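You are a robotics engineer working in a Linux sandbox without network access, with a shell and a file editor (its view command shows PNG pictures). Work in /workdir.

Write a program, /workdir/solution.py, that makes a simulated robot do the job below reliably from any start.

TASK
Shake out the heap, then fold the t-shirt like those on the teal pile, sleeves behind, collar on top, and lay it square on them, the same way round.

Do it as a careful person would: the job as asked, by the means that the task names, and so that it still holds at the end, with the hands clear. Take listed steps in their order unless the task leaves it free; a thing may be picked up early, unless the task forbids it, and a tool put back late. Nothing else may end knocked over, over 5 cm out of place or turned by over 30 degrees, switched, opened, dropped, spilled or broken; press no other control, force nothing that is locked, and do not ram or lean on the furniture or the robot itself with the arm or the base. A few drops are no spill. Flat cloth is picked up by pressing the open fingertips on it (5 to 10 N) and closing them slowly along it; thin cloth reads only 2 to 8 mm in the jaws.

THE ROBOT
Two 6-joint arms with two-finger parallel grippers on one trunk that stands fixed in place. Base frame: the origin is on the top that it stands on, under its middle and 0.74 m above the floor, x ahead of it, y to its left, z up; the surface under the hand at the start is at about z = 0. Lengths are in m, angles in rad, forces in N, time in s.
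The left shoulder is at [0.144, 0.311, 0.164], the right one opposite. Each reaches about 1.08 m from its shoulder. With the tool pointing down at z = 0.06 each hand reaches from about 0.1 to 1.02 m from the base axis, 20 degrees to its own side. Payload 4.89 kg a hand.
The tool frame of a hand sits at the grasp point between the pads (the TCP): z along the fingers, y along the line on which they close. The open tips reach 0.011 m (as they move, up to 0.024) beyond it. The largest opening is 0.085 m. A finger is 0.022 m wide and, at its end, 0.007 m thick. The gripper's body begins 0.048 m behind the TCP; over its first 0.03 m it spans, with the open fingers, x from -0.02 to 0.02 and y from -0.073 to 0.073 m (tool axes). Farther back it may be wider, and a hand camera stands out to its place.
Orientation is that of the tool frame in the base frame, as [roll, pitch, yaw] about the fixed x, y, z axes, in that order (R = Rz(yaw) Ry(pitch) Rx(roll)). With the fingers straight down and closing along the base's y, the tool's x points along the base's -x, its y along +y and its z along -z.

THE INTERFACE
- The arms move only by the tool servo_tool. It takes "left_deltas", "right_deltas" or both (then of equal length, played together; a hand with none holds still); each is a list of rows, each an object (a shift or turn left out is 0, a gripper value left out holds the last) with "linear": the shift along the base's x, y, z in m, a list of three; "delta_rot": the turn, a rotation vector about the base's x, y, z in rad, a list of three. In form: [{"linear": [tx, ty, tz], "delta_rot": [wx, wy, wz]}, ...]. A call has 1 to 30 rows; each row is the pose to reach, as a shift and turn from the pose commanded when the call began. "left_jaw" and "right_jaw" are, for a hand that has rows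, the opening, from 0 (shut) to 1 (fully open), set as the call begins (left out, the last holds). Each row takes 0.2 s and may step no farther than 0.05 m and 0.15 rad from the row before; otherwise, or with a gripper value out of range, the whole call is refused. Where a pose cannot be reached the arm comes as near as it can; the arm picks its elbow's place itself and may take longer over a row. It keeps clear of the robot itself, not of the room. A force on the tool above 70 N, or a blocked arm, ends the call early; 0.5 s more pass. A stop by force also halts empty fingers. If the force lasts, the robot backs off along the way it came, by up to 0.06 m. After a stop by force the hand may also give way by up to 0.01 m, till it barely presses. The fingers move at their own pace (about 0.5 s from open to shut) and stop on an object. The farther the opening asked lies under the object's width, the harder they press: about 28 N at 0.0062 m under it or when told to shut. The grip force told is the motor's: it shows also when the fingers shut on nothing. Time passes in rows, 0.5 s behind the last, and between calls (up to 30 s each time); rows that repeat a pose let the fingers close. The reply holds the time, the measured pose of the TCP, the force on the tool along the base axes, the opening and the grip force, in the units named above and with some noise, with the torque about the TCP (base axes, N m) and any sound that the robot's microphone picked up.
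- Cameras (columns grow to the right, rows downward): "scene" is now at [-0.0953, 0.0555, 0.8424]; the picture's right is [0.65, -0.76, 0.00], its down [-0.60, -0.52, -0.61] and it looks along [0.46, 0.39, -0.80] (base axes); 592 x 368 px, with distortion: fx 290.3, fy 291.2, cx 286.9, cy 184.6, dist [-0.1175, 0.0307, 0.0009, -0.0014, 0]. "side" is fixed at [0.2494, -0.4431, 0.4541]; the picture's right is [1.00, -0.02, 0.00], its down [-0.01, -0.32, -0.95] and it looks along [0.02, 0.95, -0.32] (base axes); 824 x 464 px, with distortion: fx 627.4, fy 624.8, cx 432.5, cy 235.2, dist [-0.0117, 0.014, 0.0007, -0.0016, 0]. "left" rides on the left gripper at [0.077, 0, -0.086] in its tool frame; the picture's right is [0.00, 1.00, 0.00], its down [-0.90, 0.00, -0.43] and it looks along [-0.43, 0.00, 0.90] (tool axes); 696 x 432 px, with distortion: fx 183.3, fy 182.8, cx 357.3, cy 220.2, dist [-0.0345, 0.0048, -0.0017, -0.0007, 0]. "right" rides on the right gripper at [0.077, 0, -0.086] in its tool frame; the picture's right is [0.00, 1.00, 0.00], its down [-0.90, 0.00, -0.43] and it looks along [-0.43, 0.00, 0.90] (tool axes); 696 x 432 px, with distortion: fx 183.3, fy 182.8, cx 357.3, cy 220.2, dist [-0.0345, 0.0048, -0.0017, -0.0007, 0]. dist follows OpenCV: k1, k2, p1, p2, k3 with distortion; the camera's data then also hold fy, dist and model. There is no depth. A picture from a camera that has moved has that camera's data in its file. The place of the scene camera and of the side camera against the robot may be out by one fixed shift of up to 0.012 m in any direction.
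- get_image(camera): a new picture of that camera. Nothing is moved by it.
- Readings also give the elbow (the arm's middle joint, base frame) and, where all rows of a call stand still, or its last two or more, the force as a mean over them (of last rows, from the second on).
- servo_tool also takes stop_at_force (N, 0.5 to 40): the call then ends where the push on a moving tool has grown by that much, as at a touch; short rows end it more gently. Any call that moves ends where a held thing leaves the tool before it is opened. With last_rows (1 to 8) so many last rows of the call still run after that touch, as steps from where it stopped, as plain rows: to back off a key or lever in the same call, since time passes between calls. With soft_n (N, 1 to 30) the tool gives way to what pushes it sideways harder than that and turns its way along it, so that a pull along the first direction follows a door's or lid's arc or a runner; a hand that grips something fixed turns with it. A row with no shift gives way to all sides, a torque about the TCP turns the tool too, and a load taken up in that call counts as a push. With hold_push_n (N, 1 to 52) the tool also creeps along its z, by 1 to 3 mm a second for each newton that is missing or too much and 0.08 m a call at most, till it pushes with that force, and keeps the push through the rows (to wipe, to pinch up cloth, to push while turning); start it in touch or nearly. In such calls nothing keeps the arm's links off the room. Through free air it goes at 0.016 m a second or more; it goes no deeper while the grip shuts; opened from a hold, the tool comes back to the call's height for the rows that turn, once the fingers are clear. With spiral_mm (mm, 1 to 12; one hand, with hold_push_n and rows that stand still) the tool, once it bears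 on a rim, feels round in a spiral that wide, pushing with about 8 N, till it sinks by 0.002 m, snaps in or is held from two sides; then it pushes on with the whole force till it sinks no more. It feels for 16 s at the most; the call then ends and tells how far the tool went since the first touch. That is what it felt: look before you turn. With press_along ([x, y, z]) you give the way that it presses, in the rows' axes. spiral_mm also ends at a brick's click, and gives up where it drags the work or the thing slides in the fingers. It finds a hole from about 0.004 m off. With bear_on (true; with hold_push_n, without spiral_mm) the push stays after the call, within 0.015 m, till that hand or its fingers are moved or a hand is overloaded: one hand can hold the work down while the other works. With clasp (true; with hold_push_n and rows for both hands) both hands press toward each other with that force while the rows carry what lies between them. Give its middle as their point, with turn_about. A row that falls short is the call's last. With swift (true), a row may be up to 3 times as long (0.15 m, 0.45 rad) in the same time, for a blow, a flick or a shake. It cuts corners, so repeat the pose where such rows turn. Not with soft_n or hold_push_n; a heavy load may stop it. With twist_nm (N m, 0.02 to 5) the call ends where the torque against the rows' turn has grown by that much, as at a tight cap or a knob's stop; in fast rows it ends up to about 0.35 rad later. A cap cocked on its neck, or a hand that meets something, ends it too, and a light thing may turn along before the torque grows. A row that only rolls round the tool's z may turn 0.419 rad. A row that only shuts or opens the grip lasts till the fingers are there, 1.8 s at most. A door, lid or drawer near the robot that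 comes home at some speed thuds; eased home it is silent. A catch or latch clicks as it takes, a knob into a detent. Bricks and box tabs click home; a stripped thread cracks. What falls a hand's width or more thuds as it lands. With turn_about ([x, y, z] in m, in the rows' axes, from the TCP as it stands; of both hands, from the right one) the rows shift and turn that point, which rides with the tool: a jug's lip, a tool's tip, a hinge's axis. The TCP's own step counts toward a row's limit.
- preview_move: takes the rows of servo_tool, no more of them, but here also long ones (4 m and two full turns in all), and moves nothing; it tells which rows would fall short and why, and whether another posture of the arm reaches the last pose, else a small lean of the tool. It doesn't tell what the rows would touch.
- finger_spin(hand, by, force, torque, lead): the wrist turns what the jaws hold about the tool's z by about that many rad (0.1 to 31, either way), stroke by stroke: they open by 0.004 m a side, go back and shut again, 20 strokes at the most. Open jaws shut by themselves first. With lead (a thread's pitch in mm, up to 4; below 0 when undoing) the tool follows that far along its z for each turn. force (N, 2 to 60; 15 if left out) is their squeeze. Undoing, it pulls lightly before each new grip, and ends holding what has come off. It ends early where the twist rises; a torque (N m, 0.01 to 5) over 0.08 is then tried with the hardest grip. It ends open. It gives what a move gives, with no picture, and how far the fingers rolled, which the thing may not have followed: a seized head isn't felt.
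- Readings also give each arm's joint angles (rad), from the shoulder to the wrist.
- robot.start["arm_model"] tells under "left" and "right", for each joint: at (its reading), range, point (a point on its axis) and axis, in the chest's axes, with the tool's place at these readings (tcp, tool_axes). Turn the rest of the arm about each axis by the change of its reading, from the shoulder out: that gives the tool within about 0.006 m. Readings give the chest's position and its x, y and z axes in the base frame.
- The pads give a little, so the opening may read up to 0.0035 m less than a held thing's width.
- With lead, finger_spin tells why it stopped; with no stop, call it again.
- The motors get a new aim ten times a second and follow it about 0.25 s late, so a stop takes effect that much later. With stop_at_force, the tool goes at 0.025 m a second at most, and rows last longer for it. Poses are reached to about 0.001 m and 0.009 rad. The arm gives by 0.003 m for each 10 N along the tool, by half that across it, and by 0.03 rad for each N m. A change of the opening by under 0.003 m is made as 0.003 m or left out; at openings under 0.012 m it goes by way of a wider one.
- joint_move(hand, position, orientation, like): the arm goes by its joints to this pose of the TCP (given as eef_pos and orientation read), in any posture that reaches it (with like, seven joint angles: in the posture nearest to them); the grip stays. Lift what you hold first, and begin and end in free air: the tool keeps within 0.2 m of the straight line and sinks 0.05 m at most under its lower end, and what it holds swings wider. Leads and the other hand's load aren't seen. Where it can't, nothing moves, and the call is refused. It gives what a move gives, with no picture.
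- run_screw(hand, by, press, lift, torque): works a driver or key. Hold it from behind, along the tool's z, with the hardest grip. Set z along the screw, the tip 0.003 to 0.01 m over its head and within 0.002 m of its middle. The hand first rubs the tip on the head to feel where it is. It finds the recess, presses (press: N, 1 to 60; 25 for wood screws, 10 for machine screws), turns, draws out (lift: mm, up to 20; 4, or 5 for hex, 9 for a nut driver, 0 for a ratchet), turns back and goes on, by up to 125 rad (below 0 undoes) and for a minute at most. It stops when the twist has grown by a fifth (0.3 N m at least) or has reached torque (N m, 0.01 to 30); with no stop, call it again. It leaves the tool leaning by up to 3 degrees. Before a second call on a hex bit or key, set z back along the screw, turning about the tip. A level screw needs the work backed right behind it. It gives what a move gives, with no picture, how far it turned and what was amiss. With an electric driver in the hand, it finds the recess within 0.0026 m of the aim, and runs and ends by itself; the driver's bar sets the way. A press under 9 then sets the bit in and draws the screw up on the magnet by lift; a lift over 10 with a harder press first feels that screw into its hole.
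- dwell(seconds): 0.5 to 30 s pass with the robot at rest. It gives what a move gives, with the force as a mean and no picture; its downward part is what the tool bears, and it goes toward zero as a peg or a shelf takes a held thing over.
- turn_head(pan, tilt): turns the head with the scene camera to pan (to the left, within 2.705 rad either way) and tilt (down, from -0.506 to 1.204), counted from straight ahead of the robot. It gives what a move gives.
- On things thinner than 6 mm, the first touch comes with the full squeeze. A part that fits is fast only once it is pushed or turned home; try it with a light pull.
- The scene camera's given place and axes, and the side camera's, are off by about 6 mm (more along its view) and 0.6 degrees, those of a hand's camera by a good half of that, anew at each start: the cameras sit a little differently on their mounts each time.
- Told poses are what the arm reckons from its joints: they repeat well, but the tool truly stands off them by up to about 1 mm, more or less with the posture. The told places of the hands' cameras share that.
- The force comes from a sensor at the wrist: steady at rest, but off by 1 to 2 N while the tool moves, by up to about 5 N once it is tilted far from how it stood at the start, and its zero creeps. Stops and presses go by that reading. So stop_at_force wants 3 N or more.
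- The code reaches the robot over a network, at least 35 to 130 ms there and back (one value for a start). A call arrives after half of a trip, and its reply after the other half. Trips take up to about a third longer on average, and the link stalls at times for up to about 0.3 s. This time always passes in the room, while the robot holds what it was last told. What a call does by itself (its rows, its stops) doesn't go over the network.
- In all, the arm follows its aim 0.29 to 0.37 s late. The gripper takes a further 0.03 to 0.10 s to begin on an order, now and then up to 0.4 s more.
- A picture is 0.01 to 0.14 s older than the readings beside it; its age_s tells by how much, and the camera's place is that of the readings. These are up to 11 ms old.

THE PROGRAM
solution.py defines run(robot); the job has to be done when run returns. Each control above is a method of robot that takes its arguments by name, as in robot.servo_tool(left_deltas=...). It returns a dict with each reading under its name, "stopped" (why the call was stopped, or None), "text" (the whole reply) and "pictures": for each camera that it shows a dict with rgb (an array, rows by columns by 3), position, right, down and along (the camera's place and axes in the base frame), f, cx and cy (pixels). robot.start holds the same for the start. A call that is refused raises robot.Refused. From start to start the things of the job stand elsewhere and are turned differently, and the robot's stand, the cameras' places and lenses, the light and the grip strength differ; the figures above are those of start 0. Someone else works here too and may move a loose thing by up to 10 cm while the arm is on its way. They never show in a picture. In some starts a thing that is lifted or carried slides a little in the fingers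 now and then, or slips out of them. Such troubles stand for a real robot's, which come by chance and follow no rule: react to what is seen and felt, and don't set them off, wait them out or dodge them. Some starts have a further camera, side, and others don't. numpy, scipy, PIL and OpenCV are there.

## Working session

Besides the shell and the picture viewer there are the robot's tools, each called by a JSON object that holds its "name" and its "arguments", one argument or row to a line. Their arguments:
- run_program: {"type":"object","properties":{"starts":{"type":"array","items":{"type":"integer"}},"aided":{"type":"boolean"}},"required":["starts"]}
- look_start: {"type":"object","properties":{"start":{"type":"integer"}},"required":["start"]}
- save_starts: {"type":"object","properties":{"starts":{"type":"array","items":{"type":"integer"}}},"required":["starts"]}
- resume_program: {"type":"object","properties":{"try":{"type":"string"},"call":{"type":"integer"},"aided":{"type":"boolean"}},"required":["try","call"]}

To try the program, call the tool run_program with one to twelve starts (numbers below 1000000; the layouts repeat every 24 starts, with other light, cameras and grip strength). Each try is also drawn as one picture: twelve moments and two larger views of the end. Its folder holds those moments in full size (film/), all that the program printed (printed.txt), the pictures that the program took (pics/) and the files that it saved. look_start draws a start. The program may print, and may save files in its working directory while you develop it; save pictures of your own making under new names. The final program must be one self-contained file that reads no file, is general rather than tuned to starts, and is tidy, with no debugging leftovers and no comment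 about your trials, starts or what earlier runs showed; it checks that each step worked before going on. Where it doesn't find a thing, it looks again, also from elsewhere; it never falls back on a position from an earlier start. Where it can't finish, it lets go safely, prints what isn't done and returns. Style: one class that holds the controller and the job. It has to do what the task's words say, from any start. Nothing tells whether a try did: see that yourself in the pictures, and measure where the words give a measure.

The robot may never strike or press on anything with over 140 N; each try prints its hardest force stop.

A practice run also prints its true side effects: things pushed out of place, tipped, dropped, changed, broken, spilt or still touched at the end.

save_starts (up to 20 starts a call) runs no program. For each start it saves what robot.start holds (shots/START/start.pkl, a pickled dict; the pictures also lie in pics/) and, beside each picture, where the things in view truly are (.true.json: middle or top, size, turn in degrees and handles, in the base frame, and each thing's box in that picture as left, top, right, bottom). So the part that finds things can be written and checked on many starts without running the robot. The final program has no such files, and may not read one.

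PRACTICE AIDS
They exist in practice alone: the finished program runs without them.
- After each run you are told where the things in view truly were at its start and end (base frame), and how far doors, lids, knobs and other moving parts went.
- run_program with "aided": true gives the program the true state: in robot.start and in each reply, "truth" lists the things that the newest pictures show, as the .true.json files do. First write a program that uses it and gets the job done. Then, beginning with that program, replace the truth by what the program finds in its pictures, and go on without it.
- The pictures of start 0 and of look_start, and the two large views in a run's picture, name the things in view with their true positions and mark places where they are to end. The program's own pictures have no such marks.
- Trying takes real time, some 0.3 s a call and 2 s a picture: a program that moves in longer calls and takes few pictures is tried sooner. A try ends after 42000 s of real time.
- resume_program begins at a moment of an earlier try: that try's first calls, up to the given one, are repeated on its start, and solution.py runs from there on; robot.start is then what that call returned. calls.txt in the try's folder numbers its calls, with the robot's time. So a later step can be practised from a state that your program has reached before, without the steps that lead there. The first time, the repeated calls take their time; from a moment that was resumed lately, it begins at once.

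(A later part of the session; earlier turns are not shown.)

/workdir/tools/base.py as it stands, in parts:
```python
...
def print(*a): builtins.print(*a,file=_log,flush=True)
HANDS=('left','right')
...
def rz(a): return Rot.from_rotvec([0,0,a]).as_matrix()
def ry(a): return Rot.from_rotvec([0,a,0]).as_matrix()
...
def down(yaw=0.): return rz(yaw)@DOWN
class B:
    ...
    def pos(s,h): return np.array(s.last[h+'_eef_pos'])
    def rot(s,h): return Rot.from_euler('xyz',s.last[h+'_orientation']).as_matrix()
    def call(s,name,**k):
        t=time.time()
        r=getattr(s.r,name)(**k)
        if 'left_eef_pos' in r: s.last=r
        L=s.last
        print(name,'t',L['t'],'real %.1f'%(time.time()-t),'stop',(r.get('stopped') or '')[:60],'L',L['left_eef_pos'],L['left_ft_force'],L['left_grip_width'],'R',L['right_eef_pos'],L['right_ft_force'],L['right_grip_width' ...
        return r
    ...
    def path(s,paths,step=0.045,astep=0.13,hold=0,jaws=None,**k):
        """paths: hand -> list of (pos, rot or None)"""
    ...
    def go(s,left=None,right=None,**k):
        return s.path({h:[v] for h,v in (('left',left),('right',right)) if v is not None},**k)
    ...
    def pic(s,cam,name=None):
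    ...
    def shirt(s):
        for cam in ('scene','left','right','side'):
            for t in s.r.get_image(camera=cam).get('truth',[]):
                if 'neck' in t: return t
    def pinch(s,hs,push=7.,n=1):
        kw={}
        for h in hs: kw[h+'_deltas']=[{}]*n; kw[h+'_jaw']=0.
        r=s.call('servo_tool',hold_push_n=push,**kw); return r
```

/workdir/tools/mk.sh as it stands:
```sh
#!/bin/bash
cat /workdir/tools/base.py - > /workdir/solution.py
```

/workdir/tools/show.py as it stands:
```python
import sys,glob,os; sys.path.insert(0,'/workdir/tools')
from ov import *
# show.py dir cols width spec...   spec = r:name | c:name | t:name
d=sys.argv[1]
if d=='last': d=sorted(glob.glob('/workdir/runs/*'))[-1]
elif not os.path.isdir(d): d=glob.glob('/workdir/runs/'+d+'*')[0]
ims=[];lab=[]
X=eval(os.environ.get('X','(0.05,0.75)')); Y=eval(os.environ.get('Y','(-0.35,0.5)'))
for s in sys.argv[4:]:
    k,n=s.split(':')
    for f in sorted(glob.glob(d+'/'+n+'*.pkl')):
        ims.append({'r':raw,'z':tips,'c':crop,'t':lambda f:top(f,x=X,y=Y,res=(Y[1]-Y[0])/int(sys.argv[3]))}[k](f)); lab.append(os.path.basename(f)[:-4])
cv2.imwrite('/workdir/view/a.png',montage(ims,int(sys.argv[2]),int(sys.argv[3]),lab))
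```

{"name": "resume_program", "arguments": {
  "try": "012_start20",
  "call": 70,
  "aided": true
}}

```text
start 20: the program ran to its end; ended at 109 s after 20 calls; force stops 0; side effects: snow tee is still touched; picture: runs/015_start20/film.png
truly, at the start (base frame, m): snowflake t-shirt middle [0.339, 0.298, 0.032], its own corners (two of the hem, then the upper outer ends) [[0.26, 0.29, 0.001], [0.333, 0.301, 0.001], [0.393, 0.201, 0.001], [0.281, 0.372, 0.001]], the middle of its top edge [0.424, 0.278, 0.005], 21% lying open; mailer leaflet middle [0.618, 0.88, 0.113], turned -90.0 degrees
truly, at the end (base frame, m): snowflake t-shirt middle [0.407, 0.132, 0.026], its own corners (two of the hem, then the upper outer ends) [[0.611, 0.137, 0.037], [0.606, 0.088, 0.086], [0.34, 0.112, 0.024], [0.328, 0.159, 0.039]], the middle of its top edge [0.232, 0.145, 0.043], 41% lying open; folded teal t-shirt middle [0.103, -0.207, 0.031], turned -115.0 degrees; folded teal t-shirt middle [0.109, -0.204, 0.01], turned -116.0 degrees
```

```bash
cd /workdir; d=$(ls -d runs/* | tail -1); cat $d/log.txt | grep -v -e centre -e ^pic| cut -c1-200; python3 tools/show.py last 3 500 'z:*left' 'z:*right'
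```

```text
/workdir/runs/015_start20
servo_tool t 94.0 real 2.6 stop  L [0.2997, 0.2497, 0.2] [0.3, 0.4, -0.2] 0.0593 R [0.5, -0.05, 0.2] [-0.2, 0.1, 0.1] 0.0597 []
servo_tool t 96.2 real 15.0 stop  L [0.2318, 0.2001, 0.0312] [0.0, 0.7, 0.1] 0.0593 R [0.6122, 0.0601, 0.0317] [-0.1, 0.2, -0.2] 0.0597 []
servo_tool t 98.3 real 44.5 stop  L [0.2331, 0.2003, 0.0256] [-0.2, 0.4, 5.2] 0.0428 R [0.6124, 0.0602, 0.0266] [-0.7, 0.2, 6.9] 0.0431 []
servo_tool t 100.0 real 48.8 stop  L [0.2339, 0.1999, 0.0272] [2.8, 0.8, 8.9] 0.0243 R [0.6118, 0.0608, 0.0287] [-1.7, -0.4, 6.1] 0.0243 []
servo_tool t 101.7 real 42.5 stop  L [0.2338, 0.2004, 0.0277] [2.2, 0.8, 8.7] 0.0137 R [0.6115, 0.0606, 0.0291] [-1.5, 1.3, 6.4] 0.0137 []
servo_tool t 107.5 real 137.0 stop  L [0.233, 0.2001, 0.0277] [0.3, 1.4, 6.9] 0.0061 R [0.6121, 0.0604, 0.0291] [-1.7, 0.0, 8.1] 0.0087 []
servo_tool t 108.8 real 19.8 stop  L [0.2521, 0.2004, 0.0956] [0.1, 0.3, -0.8] 0.0044 R [0.5916, 0.0593, 0.095] [-0.1, 0.6, -0.9] 0.0072 []
```

View /workdir/view/a.png

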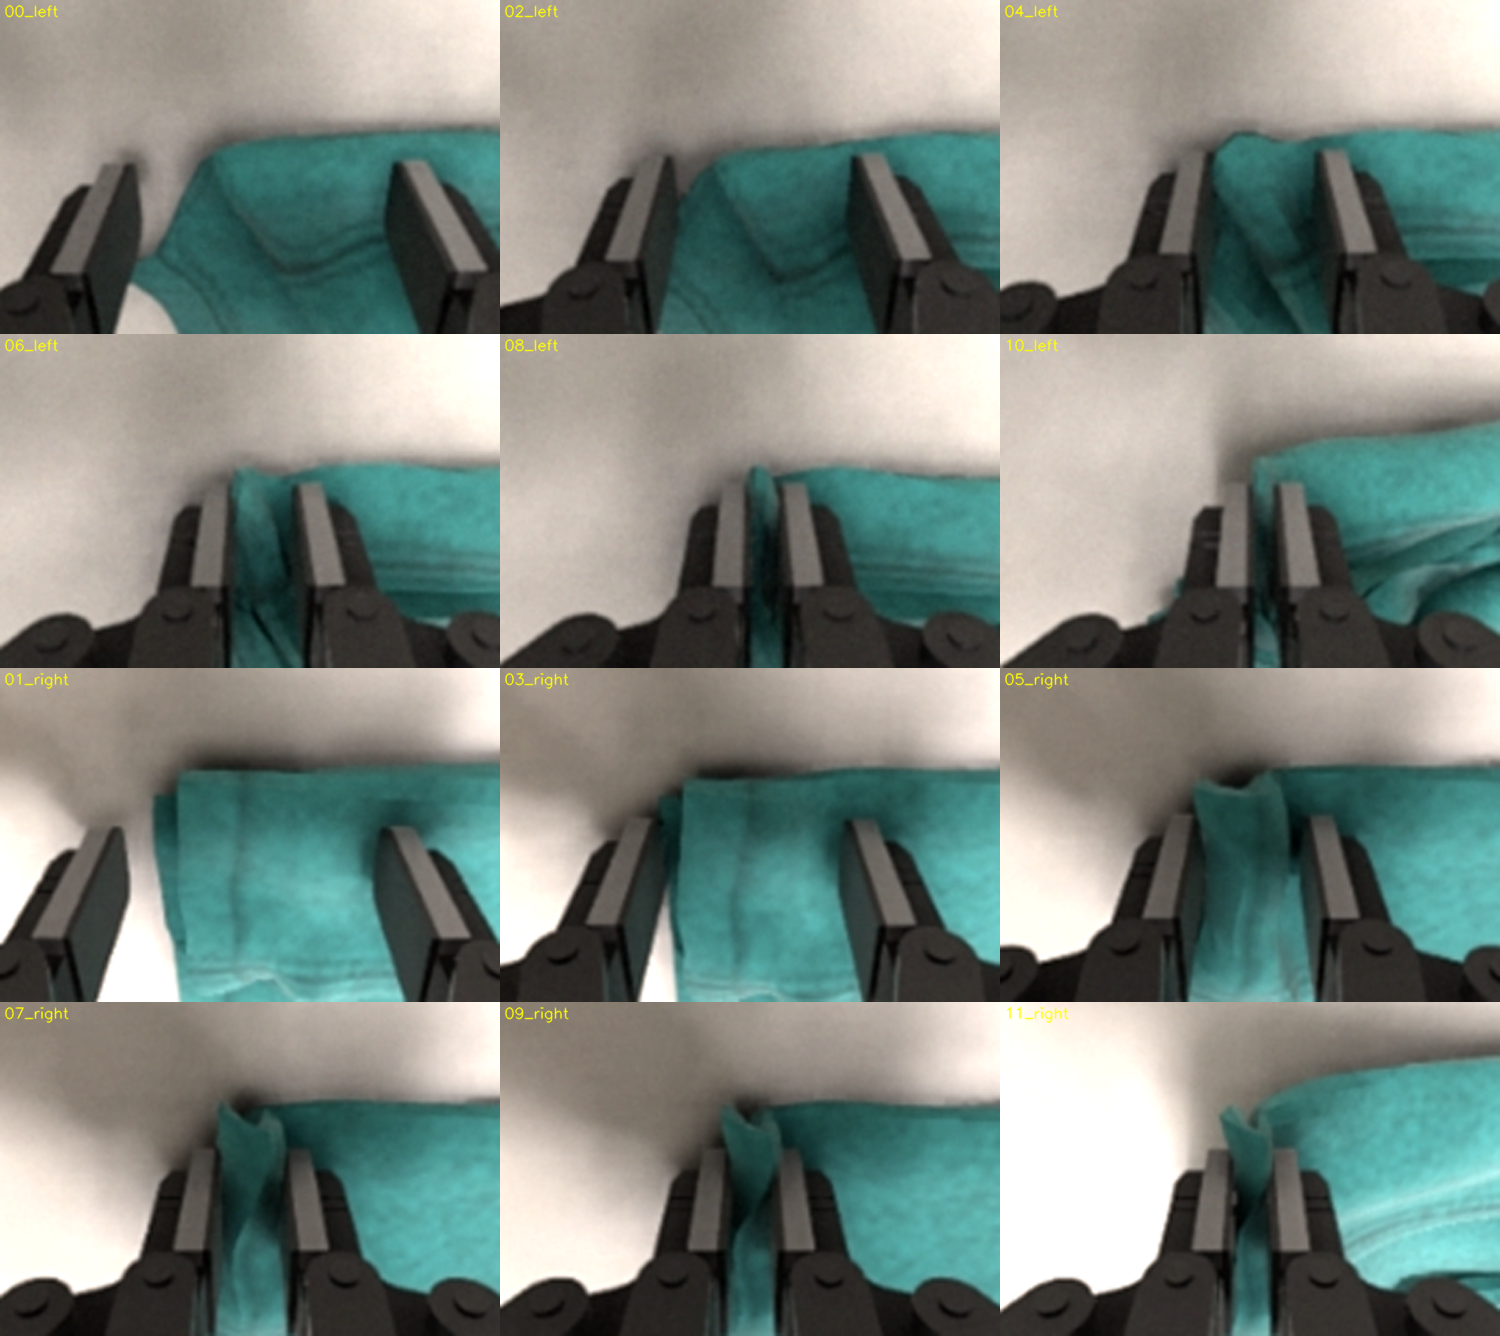

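```bash
cd /workdir
cat > tools/exp1.py <<'E'
import os
def project(p,P):
    d=np.asarray(P,float)-p['position']
    z=d@p['along']; zz=np.maximum(z,1e-3)
    x=d@p['right']/zz; y=d@p['down']/zz
    k1,k2,p1,p2,k3=p['dist']; r2=x*x+y*y
    g=1+k1*r2+k2*r2*r2
    u=p['f']*(x*g+2*p1*x*y+p2*(r2+2*x*x))+p['cx']; v=p['fy']*(y*g+p1*(r2+2*y*y)+2*p2*x*y)+p['cy']
    return u,v
def cloth_pts(p,at):
    X,Y=np.meshgrid(np.arange(0.1,0.7,0.002),np.arange(-0.2,0.46,0.002),indexing='ij')
    u,v=project(p,np.stack([X,Y,X*0+0.004],-1))
    im=cv2.remap(p['rgb'],u.astype('f4'),v.astype('f4'),cv2.INTER_LINEAR).astype('f4')
    im=cv2.GaussianBlur(im,(0,0),1)
    m=((im[...,1]-im[...,0])>0.2*(im[...,1]+im[...,0])+4)&(im[...,2]<1.15*im[...,1])
    m&=~((X<0.255)&(Y<-0.09))
    m=cv2.morphologyEx(m.astype('u1'),cv2.MORPH_OPEN,np.ones((3,3)))
    n,l,st,_=cv2.connectedComponentsWithStats(m); k=1+st[1:,4].argmax()
    return np.stack([X[l==k],Y[l==k]],-1)
def tcp(tip,R): return (np.array(tip,float)-0.024*R[:,2],R)
def grab(b,pts,jaw=0.7):
    b.go(**{h:([p[0],p[1],0.12],R) for h,(p,R) in pts.items()},jaws={h:jaw for h in pts})
    b.go(**{h:([p[0],p[1],0.031],R) for h,(p,R) in pts.items()})
    b.pinch(list(pts))
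def release(b,hs=HANDS,side=(0,0,0)):
    b.path({h:[(None,None),(None,None),(b.pos(h)-0.04*b.rot(h)[:,2],None),(b.pos(h)+[0,0,0.12]+np.array(side),None)] for h in hs},jaws={h:0.3 for h in hs})
def look(b,name,x=0.35,y=0.14,z=0.33):
    b.go(left=([x,y,z],down()),right=([0.45,-0.3,0.3],down()),jaws={'left':1})
    p=b.pic('left',name); t=[t for t in b.r.get_image(camera='left')['truth'] if 'neck' in t][0]
    return cloth_pts(p,None),t
def carry(b,l,w,RL,RR,y=0.14,**k):
    a={'left':[],'right':[]}
    for q in l:
        R=ry(q[2] if len(q)>2 else 0.)
        a['left'].append(tcp([q[0],y+w,q[1]],R@RL)); a['right'].append(tcp([q[0],y-w,q[1]],R@RR))
    b.path(a,**k)
def fold(b,pts,o,n,short):
    # o: point on fold line, n: outward normal
    R0=down(np.arctan2(n[1],n[0])-np.sign(n[1])*np.pi/2); ax=np.cross([0,0,1],[-n[0],-n[1],0])
    grab(b,{h:(p,R0) for h,p in pts.items()})
    paths={}
    for h,p in pts.items():
        r=(p-o)@n; l=[]
        for a in np.linspace(0,np.pi,9)[1:]:
            R=Rot.from_rotvec(ax*0.6*a/np.pi).as_matrix()@R0
            rr=r-short[h]*a/np.pi
            l.append(tcp(np.r_[p-r*n+rr*np.cos(a)*n,0.003+0.75*r*np.sin(a)+0.012*a/np.pi],R))
        paths[h]=l
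    b.path(paths); release(b)
def to_flat(b,faceup=True):
    b.call('turn_head',pan=0.0,tilt=0.95)
    c=np.array(b.shirt()['own_corners']); p=c[2]; q=c[3]
    b.go(left=([0.42,0.45,0.35],down()),right=([p[0],p[1],0.15],down()),jaws={'right':0.45})
    b.go(right=([p[0],p[1],0.031],down())); b.pinch(['right'])
    b.go(right=([p[0],p[1]-0.15,0.15],down()),left=([q[0],q[1],0.2],down()),jaws={'left':0.45})
    q=np.array(b.shirt()['own_corners'][3])
    b.go(left=([q[0],q[1],0.032],down())); b.pinch(['left'])
    b.go(left=([0.38,0.31,0.4],down()),right=([0.38,-0.11,0.4],down()))
    if faceup: carry(b,[(0.28,0.36),(0.28,0.29),(0.4,0.17),(0.6,0.04)],0.232,down(),down(),y=0.13)
    else: carry(b,[(0.58,0.36),(0.58,0.29),(0.46,0.17),(0.29,0.04)],0.232,down(),down(),y=0.13)
    release(b)
    P,t=look(b,'a_lay1'); c=np.array(t['own_corners'])[:2,:2]; c=c[np.argsort(-c[:,1])]
    e=(c[0]-c[1])/np.linalg.norm(c[0]-c[1]); f=np.array([e[1],-e[0]])*(1 if faceup else -1); R=down(np.arctan2(e[1],e[0])-np.pi/2)
    grab(b,{'left':(c[0]-0.017*e+0.012*f,R),'right':(c[1]+0.017*e+0.012*f,R)})
    w=np.linalg.norm(c[0]-c[1])/2-0.016
    carry(b,[(0.42,0.25),(0.42,0.48)],w,down(),down())
    b.pic('side','b_hang')
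    carry(b,[(0.19,0.49),(0.19,0.43),(0.33,0.27),(0.50,0.10),(0.62,0.012)],w,down(),down())
    release(b)
def sides(b):
    for sg in (1,-1):
        P,t=look(b,'c_side%d'%(1-sg))
        if sg==1:
            c=np.array(t['own_corners'])[:2,:2]; c=c[np.argsort(-c[:,1])]; m=c.mean(0); nk=np.array(t['neck'][:2])
            u=(m-nk)/np.linalg.norm(m-nk); e=np.array([-u[1],u[0]])
        n=sg*e; s=(P-m)@n; a=(P-m)@u
        k=np.argmax(s-0.3*a); sl=P[k]+0.012*u-0.022*n
        k=np.argmax(s+a); hm=P[k]-0.016*u-0.02*n
        if sg==1: b.go(left=([0.33,0.3,0.25],down()),right=([0.55,0.0,0.25],down())); pts={'left':sl,'right':hm}; sh={'left':0.01,'right':0.003}
        else: b.go(left=([0.55,0.14,0.25],down()),right=([0.31,-0.1,0.25],down())); pts={'left':hm,'right':sl}; sh={'right':0.01,'left':0.003}
        fold(b,pts,m+0.092*n,n,sh)
    P,t=look(b,'d_strip')
    return P,m,u,e
def endpts(P,m,u,e,sgn,inset,depth):
    s=(P-m)@e; a=(P-m)@u*sgn; out=[]
    near=a>a.max()-0.07
    for sg in (1,-1):
        y=(s[near]*sg).max()-inset; k=np.abs(s*sg-y)<0.004
        out.append(m+sg*y*e+sgn*(a[k].max()-depth)*u)
    return out
def run(robot):
    b=B(robot); v=(int(os.getcwd().split('start')[-1])-20)//24%6; print('variant',v)
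    to_flat(b,v!=5)
    P,m,u,e=sides(b); th=np.arctan2(u[1],u[0])
    RL=down(-np.pi/2); RR=down(np.pi/2)
    if v in (0,1,2,5):
        if v==1: RL=down(-np.pi/2-0.45); RR=down(np.pi/2+0.45)
        if v==2: RL=RR=down()
        pl,pr=endpts(P,m,u,e,-1,0.02 if v==2 else 0.016,0.013 if v==2 else 0.021); w=np.linalg.norm(pl-pr)/2
        grab(b,{'left':(pl,rz(th)@RL),'right':(pr,rz(th)@RR)},0.6 if v==2 else 0.7)
        carry(b,[(0.27,0.12),(0.36,0.28),(0.46,0.40),(0.46,0.44)],w,RL,RR,hold=2)
        b.pic('side','e_hang'); b.pic('scene','e_hang2')
        T=1.0 if v in(1,2) else 0.6
        carry(b,[(0.45,0.39),(0.42,0.35),(0.23,0.19),(0.29,0.18,T*.3),(0.35,0.15,T*.6),(0.41,0.095,T*.9),(0.445,0.025,T)],w,RL,RR)
        b.pic('side','f_down'); release(b)
    else:
        pl,pr=endpts(P,m,u,e,1,0.02,0.02); w=np.linalg.norm(pl-pr)/2; x0=(pl[0]+pr[0])/2; y=(pl[1]+pr[1])/2
        grab(b,{'left':(pl,rz(th)@RL),'right':(pr,rz(th)@RR)})
        r=0.18; carry(b,[(x0-r+r*np.cos(a),0.005+0.02*a/np.pi+0.8*r*np.sin(a),-0.6*a/np.pi) for a in np.linspace(0,np.pi,9)[1:]],w,RL,RR,y=y)
        release(b); P,t=look(b,'e_packet',0.3,0.14,0.25)
        sgn=1 if v==3 else -1
        pl,pr=endpts(P,m,u,e,sgn,0.02,0.022); w=np.linalg.norm(pl-pr)/2; x0=(pl[0]+pr[0])/2
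        grab(b,{'left':(pl,rz(th)@RL),'right':(pr,rz(th)@RR)})
        if v==3: carry(b,[(x0-0.06,0.13),(0.3,0.26),(0.5,0.26),(0.5,0.2),(0.38,0.11,-0.3),(0.28,0.02,-0.6)],w,RL,RR)
        else: carry(b,[(x0+0.06,0.13),(0.36,0.26),(0.24,0.26),(0.24,0.2),(0.35,0.11,0.3),(0.45,0.02,0.6)],w,RL,RR)
        b.pic('side','f_down'); release(b)
    look(b,'g_end',0.33,0.14,0.2); b.pic('side','h_end')
E
tools/mk.sh < tools/exp1.py
```

```text
(no output)
```

{"name": "run_program", "arguments": {
  "starts": [20,44,68,92,116,140],
  "aided": true
}}

```text
start 20: the program ran to its end; ended at 89 s after 56 calls; force stops 1, the hardest at 84 N; side effects: none; picture: runs/016_start20/film.png
truly, at the start (base frame, m): snowflake t-shirt middle [0.339, 0.298, 0.032], its own corners (two of the hem, then the upper outer ends) [[0.26, 0.29, 0.001], [0.333, 0.301, 0.001], [0.393, 0.201, 0.001], [0.281, 0.372, 0.001]], the middle of its top edge [0.424, 0.278, 0.005], 21% lying open; mailer leaflet middle [0.618, 0.88, 0.113], turned -90.0 degrees
truly, at the end (base frame, m): snowflake t-shirt middle [0.396, 0.017, 0.012], its own corners (two of the hem, then the upper outer ends) [[0.364, -0.143, 0.002], [0.65, -0.029, 0.002], [0.424, -0.056, 0.001], [0.203, 0.092, 0.001]], the middle of its top edge [0.271, 0.04, 0.002], 47% lying open; folded teal t-shirt middle [0.125, -0.197, 0.031], turned -115.0 degrees; folded teal t-shirt middle [0.13, -0.194, 0.01], turned -116.0 degrees

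start 44: the program ran to its end; ended at 105 s after 56 calls; force stops 0; side effects: none; picture: runs/016_start44/film.png
truly, at the start (base frame, m): snowflake t-shirt middle [0.34, 0.297, 0.032], its own corners (two of the hem, then the upper outer ends) [[0.261, 0.289, 0.001], [0.333, 0.301, 0.001], [0.393, 0.201, 0.001], [0.281, 0.372, 0.001]], the middle of its top edge [0.424, 0.278, 0.005], 21% lying open
truly, at the end (base frame, m): snowflake t-shirt middle [0.379, 0.118, 0.012], its own corners (two of the hem, then the upper outer ends) [[0.447, 0.269, 0.004], [0.471, -0.008, 0.003], [0.402, 0.038, 0.014], [0.412, 0.298, 0.003]], the middle of its top edge [0.487, 0.073, 0.014], 41% lying open; folded teal t-shirt middle [0.125, -0.197, 0.031], turned -115.0 degrees; folded teal t-shirt middle [0.13, -0.194, 0.01], turned -116.0 degrees

start 68: the program ran to its end; ended at 85 s after 56 calls; force stops 2, the hardest at 106 N; side effects: none; picture: runs/016_start68/film.png
truly, at the start (base frame, m): snowflake t-shirt middle [0.34, 0.297, 0.032], its own corners (two of the hem, then the upper outer ends) [[0.261, 0.289, 0.001], [0.333, 0.301, 0.001], [0.393, 0.201, 0.001], [0.281, 0.372, 0.001]], the middle of its top edge [0.424, 0.278, 0.005], 21% lying open
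truly, at the end (base frame, m): snowflake t-shirt middle [0.604, 0.07, 0.015], its own corners (two of the hem, then the upper outer ends) [[0.438, 0.135, 0.004], [0.566, 0.065, 0.009], [0.71, 0.019, 0.001], [0.418, 0.061, 0.002]], the middle of its top edge [0.624, 0.057, 0.035], 31% lying open

start 92: the program ran to its end; ended at 107 s after 63 calls; force stops 3, the hardest at 95 N; side effects: none; picture: runs/016_start92/film.png
truly, at the start (base frame, m): snowflake t-shirt middle [0.34, 0.297, 0.032], its own corners (two of the hem, then the upper outer ends) [[0.261, 0.289, 0.001], [0.333, 0.301, 0.001], [0.393, 0.201, 0.001], [0.281, 0.372, 0.001]], the middle of its top edge [0.424, 0.278, 0.005], 21% lying open
truly, at the end (base frame, m): snowflake t-shirt middle [0.592, 0.058, 0.023], its own corners (two of the hem, then the upper outer ends) [[0.47, 0.062, 0.034], [0.615, 0.031, 0.043], [0.559, 0.036, 0.001], [0.526, 0.091, 0.001]], the middle of its top edge [0.572, -0.025, 0.012], 20% lying open; folded teal t-shirt middle [0.125, -0.197, 0.031], turned -115.0 degrees; folded teal t-shirt middle [0.13, -0.194, 0.01], turned -116.0 degrees

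start 116: the program ran to its end; ended at 102 s after 61 calls; force stops 2, the hardest at 75 N; side effects: none; picture: runs/016_start116/film.png
truly, at the start (base frame, m): snowflake t-shirt middle [0.339, 0.298, 0.032], its own corners (two of the hem, then the upper outer ends) [[0.26, 0.29, 0.001], [0.333, 0.301, 0.001], [0.393, 0.201, 0.001], [0.281, 0.372, 0.001]], the middle of its top edge [0.424, 0.278, 0.005], 21% lying open; mailer leaflet middle [0.618, 0.88, 0.113], turned -90.0 degrees
truly, at the end (base frame, m): snowflake t-shirt middle [0.622, 0.054, 0.024], its own corners (two of the hem, then the upper outer ends) [[0.49, 0.08, 0.018], [0.617, 0.076, 0.07], [0.587, 0.073, 0.007], [0.514, 0.058, 0.001]], the middle of its top edge [0.672, 0.052, 0.067], 19% lying open; folded teal t-shirt middle [0.125, -0.197, 0.031], turned -115.0 degrees; folded teal t-shirt middle [0.13, -0.194, 0.01], turned -116.0 degrees

start 140: the program ran to its end; ended at 78 s after 56 calls; force stops 2, the hardest at 88 N; side effects: none; picture: runs/016_start140/film.png
truly, at the start (base frame, m): snowflake t-shirt middle [0.34, 0.297, 0.032], its own corners (two of the hem, then the upper outer ends) [[0.261, 0.289, 0.001], [0.333, 0.301, 0.001], [0.393, 0.201, 0.001], [0.281, 0.372, 0.001]], the middle of its top edge [0.424, 0.278, 0.005], 21% lying open; mailer leaflet middle [0.619, 0.88, 0.113], turned -90.0 degrees
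truly, at the end (base frame, m): snowflake t-shirt middle [0.598, 0.07, 0.019], its own corners (two of the hem, then the upper outer ends) [[0.4, 0.063, 0.013], [0.631, 0.019, 0.036], [0.531, 0.218, 0.011], [0.555, 0.017, 0.042]], the middle of its top edge [0.648, 0.032, 0.041], 27% lying open; folded teal t-shirt middle [0.125, -0.197, 0.031], turned -115.0 degrees; folded teal t-shirt middle [0.13, -0.194, 0.01], turned -116.0 degrees
```

```bash
cd /workdir; ls -la runs | tail -20; cat tools/base.py
```

```text
drwxr-xr-x  4 agent agent 4096 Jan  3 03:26 007_start20
drwxr-xr-x  4 agent agent 4096 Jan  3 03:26 007_start21
drwxr-xr-x  4 agent agent 4096 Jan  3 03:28 007_start22
drwxr-xr-x  4 agent agent 4096 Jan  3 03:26 007_start23
drwxr-xr-x  4 agent agent 4096 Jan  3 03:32 008_start20
drwxr-xr-x  4 agent agent 4096 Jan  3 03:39 009_start10
drwxr-xr-x  4 agent agent 4096 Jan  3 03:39 009_start12
drwxr-xr-x  4 agent agent 4096 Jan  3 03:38 009_start20
drwxr-xr-x  4 agent agent 4096 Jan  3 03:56 010_start20
drwxr-xr-x  4 agent agent 4096 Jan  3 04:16 011_start20
drwxr-xr-x  4 agent agent 4096 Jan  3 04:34 012_start20
drwxr-xr-x  4 agent agent 4096 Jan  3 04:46 013_start20
drwxr-xr-x  4 agent agent 4096 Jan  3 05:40 014_start20
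drwxr-xr-x  4 agent agent 4096 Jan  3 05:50 015_start20
drwxr-xr-x  4 agent agent 4096 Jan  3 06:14 016_start116
drwxr-xr-x  4 agent agent 4096 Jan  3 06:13 016_start140
drwxr-xr-x  4 agent agent 4096 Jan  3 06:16 016_start20
drwxr-xr-x  4 agent agent 4096 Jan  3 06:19 016_start44
drwxr-xr-x  4 agent agent 4096 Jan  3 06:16 016_start68
drwxr-xr-x  4 agent agent 4096 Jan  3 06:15 016_start92
import time, pickle
import numpy as np, cv2
from scipy.spatial.transform import Rotation as Rot
np.set_printoptions(precision=3, suppress=True, linewidth=200)
_log=open('log.txt','a')
import builtins
def print(*a): builtins.print(*a,file=_log,flush=True)
HANDS=('left','right')
DOWN=np.array([[-1.,0,0],[0,1,0],[0,0,-1]])
def rz(a): return Rot.from_rotvec([0,0,a]).as_matrix()
def ry(a): return Rot.from_rotvec([0,a,0]).as_matrix()
def rx(a): return Rot.from_rotvec([a,0,0]).as_matrix()
def down(yaw=0.): return rz(yaw)@DOWN
class B:
    def __init__(s,robot):
        s.r=robot; s.last=robot.start; s.n=0
    def pos(s,h): return np.array(s.last[h+'_eef_pos'])
    def rot(s,h): return Rot.from_euler('xyz',s.last[h+'_orientation']).as_matrix()
    def call(s,name,**k):
        t=time.time()
        r=getattr(s.r,name)(**k)
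        if 'left_eef_pos' in r: s.last=r
        L=s.last
        print(name,'t',L['t'],'real %.1f'%(time.time()-t),'stop',(r.get('stopped') or '')[:60],'L',L['left_eef_pos'],L['left_ft_force'],L['left_grip_width'],'R',L['right_eef_pos'],L['right_ft_force'],L['right_grip_width'],list(r.get('pictures',{})))
        return r
    def truth(s):
        for t in s.last.get('truth',[]):
            print('   ',t)
    def path(s,paths,step=0.045,astep=0.13,hold=0,jaws=None,**k):
        """paths: hand -> list of (pos, rot or None)"""
        hs=list(paths); cur={h:(s.pos(h),s.rot(h)) for h in hs}; seq={h:[] for h in hs}
        base=dict(cur)
        for i in range(len(paths[hs[0]])):
            n=1; tg={}
            for h in hs:
                p,R=paths[h][i]; p=cur[h][0] if p is None else np.array(p,float); R=cur[h][1] if R is None else R
                w=Rot.from_matrix(R@cur[h][1].T).as_rotvec(); tg[h]=(p,R,w)
                n=max(n,int(np.ceil(np.linalg.norm(p-cur[h][0])/step)),int(np.ceil(np.linalg.norm(w)/astep)))
            for h in hs:
                p,R,w=tg[h]
                for j in range(1,n+1):
                    seq[h].append((cur[h][0]+(p-cur[h][0])*j/n,Rot.from_rotvec(w*j/n).as_matrix()@cur[h][1]))
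                cur[h]=(p,R)
        for h in hs: seq[h]+=[seq[h][-1]]*hold
        return s.rows(seq,jaws,**k)
    def rows(s,seq,jaws=None,**k):
        hs=list(seq); base={h:(s.pos(h),s.rot(h)) for h in hs}
        N=len(seq[hs[0]])
        for a in range(0,N,30):
            kw=dict(k)
            for h in hs:
                ch=seq[h][a:a+30]
                kw[h+'_deltas']=[{'linear':(p-base[h][0]).tolist(),'delta_rot':Rot.from_matrix(R@base[h][1].T).as_rotvec().tolist()} for p,R in ch]
                base[h]=ch[-1]
                if jaws and h in jaws: kw[h+'_jaw']=jaws[h]
            r=s.call('servo_tool',**kw)
            if r['stopped']: break
        return r
    def go(s,left=None,right=None,**k):
        return s.path({h:[v] for h,v in (('left',left),('right',right)) if v is not None},**k)
    def jaw(s,n=3,**j):
        kw={}
        for h,v in j.items(): kw[h+'_deltas']=[{}]*n; kw[h+'_jaw']=v
        return s.call('servo_tool',**kw)
    def pic(s,cam,name=None):
        t=time.time()
        r=s.r.get_image(camera=cam); p=r['pictures'][cam]
        name=name or '%02d_%s'%(s.n,cam); s.n+=1
        pickle.dump((p,r.get('truth')),open(name+'.pkl','wb'))
        print('pic',name,'real %.1f'%(time.time()-t))
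        if r.get('truth'):
            for t in r['truth']:
                if 'neck' in t: print('    ',{k:v for k,v in t.items() if k not in('name','box')})
        return p
    def shirt(s):
        for cam in ('scene','left','right','side'):
            for t in s.r.get_image(camera=cam).get('truth',[]):
                if 'neck' in t: return t
    def pinch(s,hs,push=7.,n=1):
        kw={}
        for h in hs: kw[h+'_deltas']=[{}]*n; kw[h+'_jaw']=0.
        r=s.call('servo_tool',hold_push_n=push,**kw); return r
```

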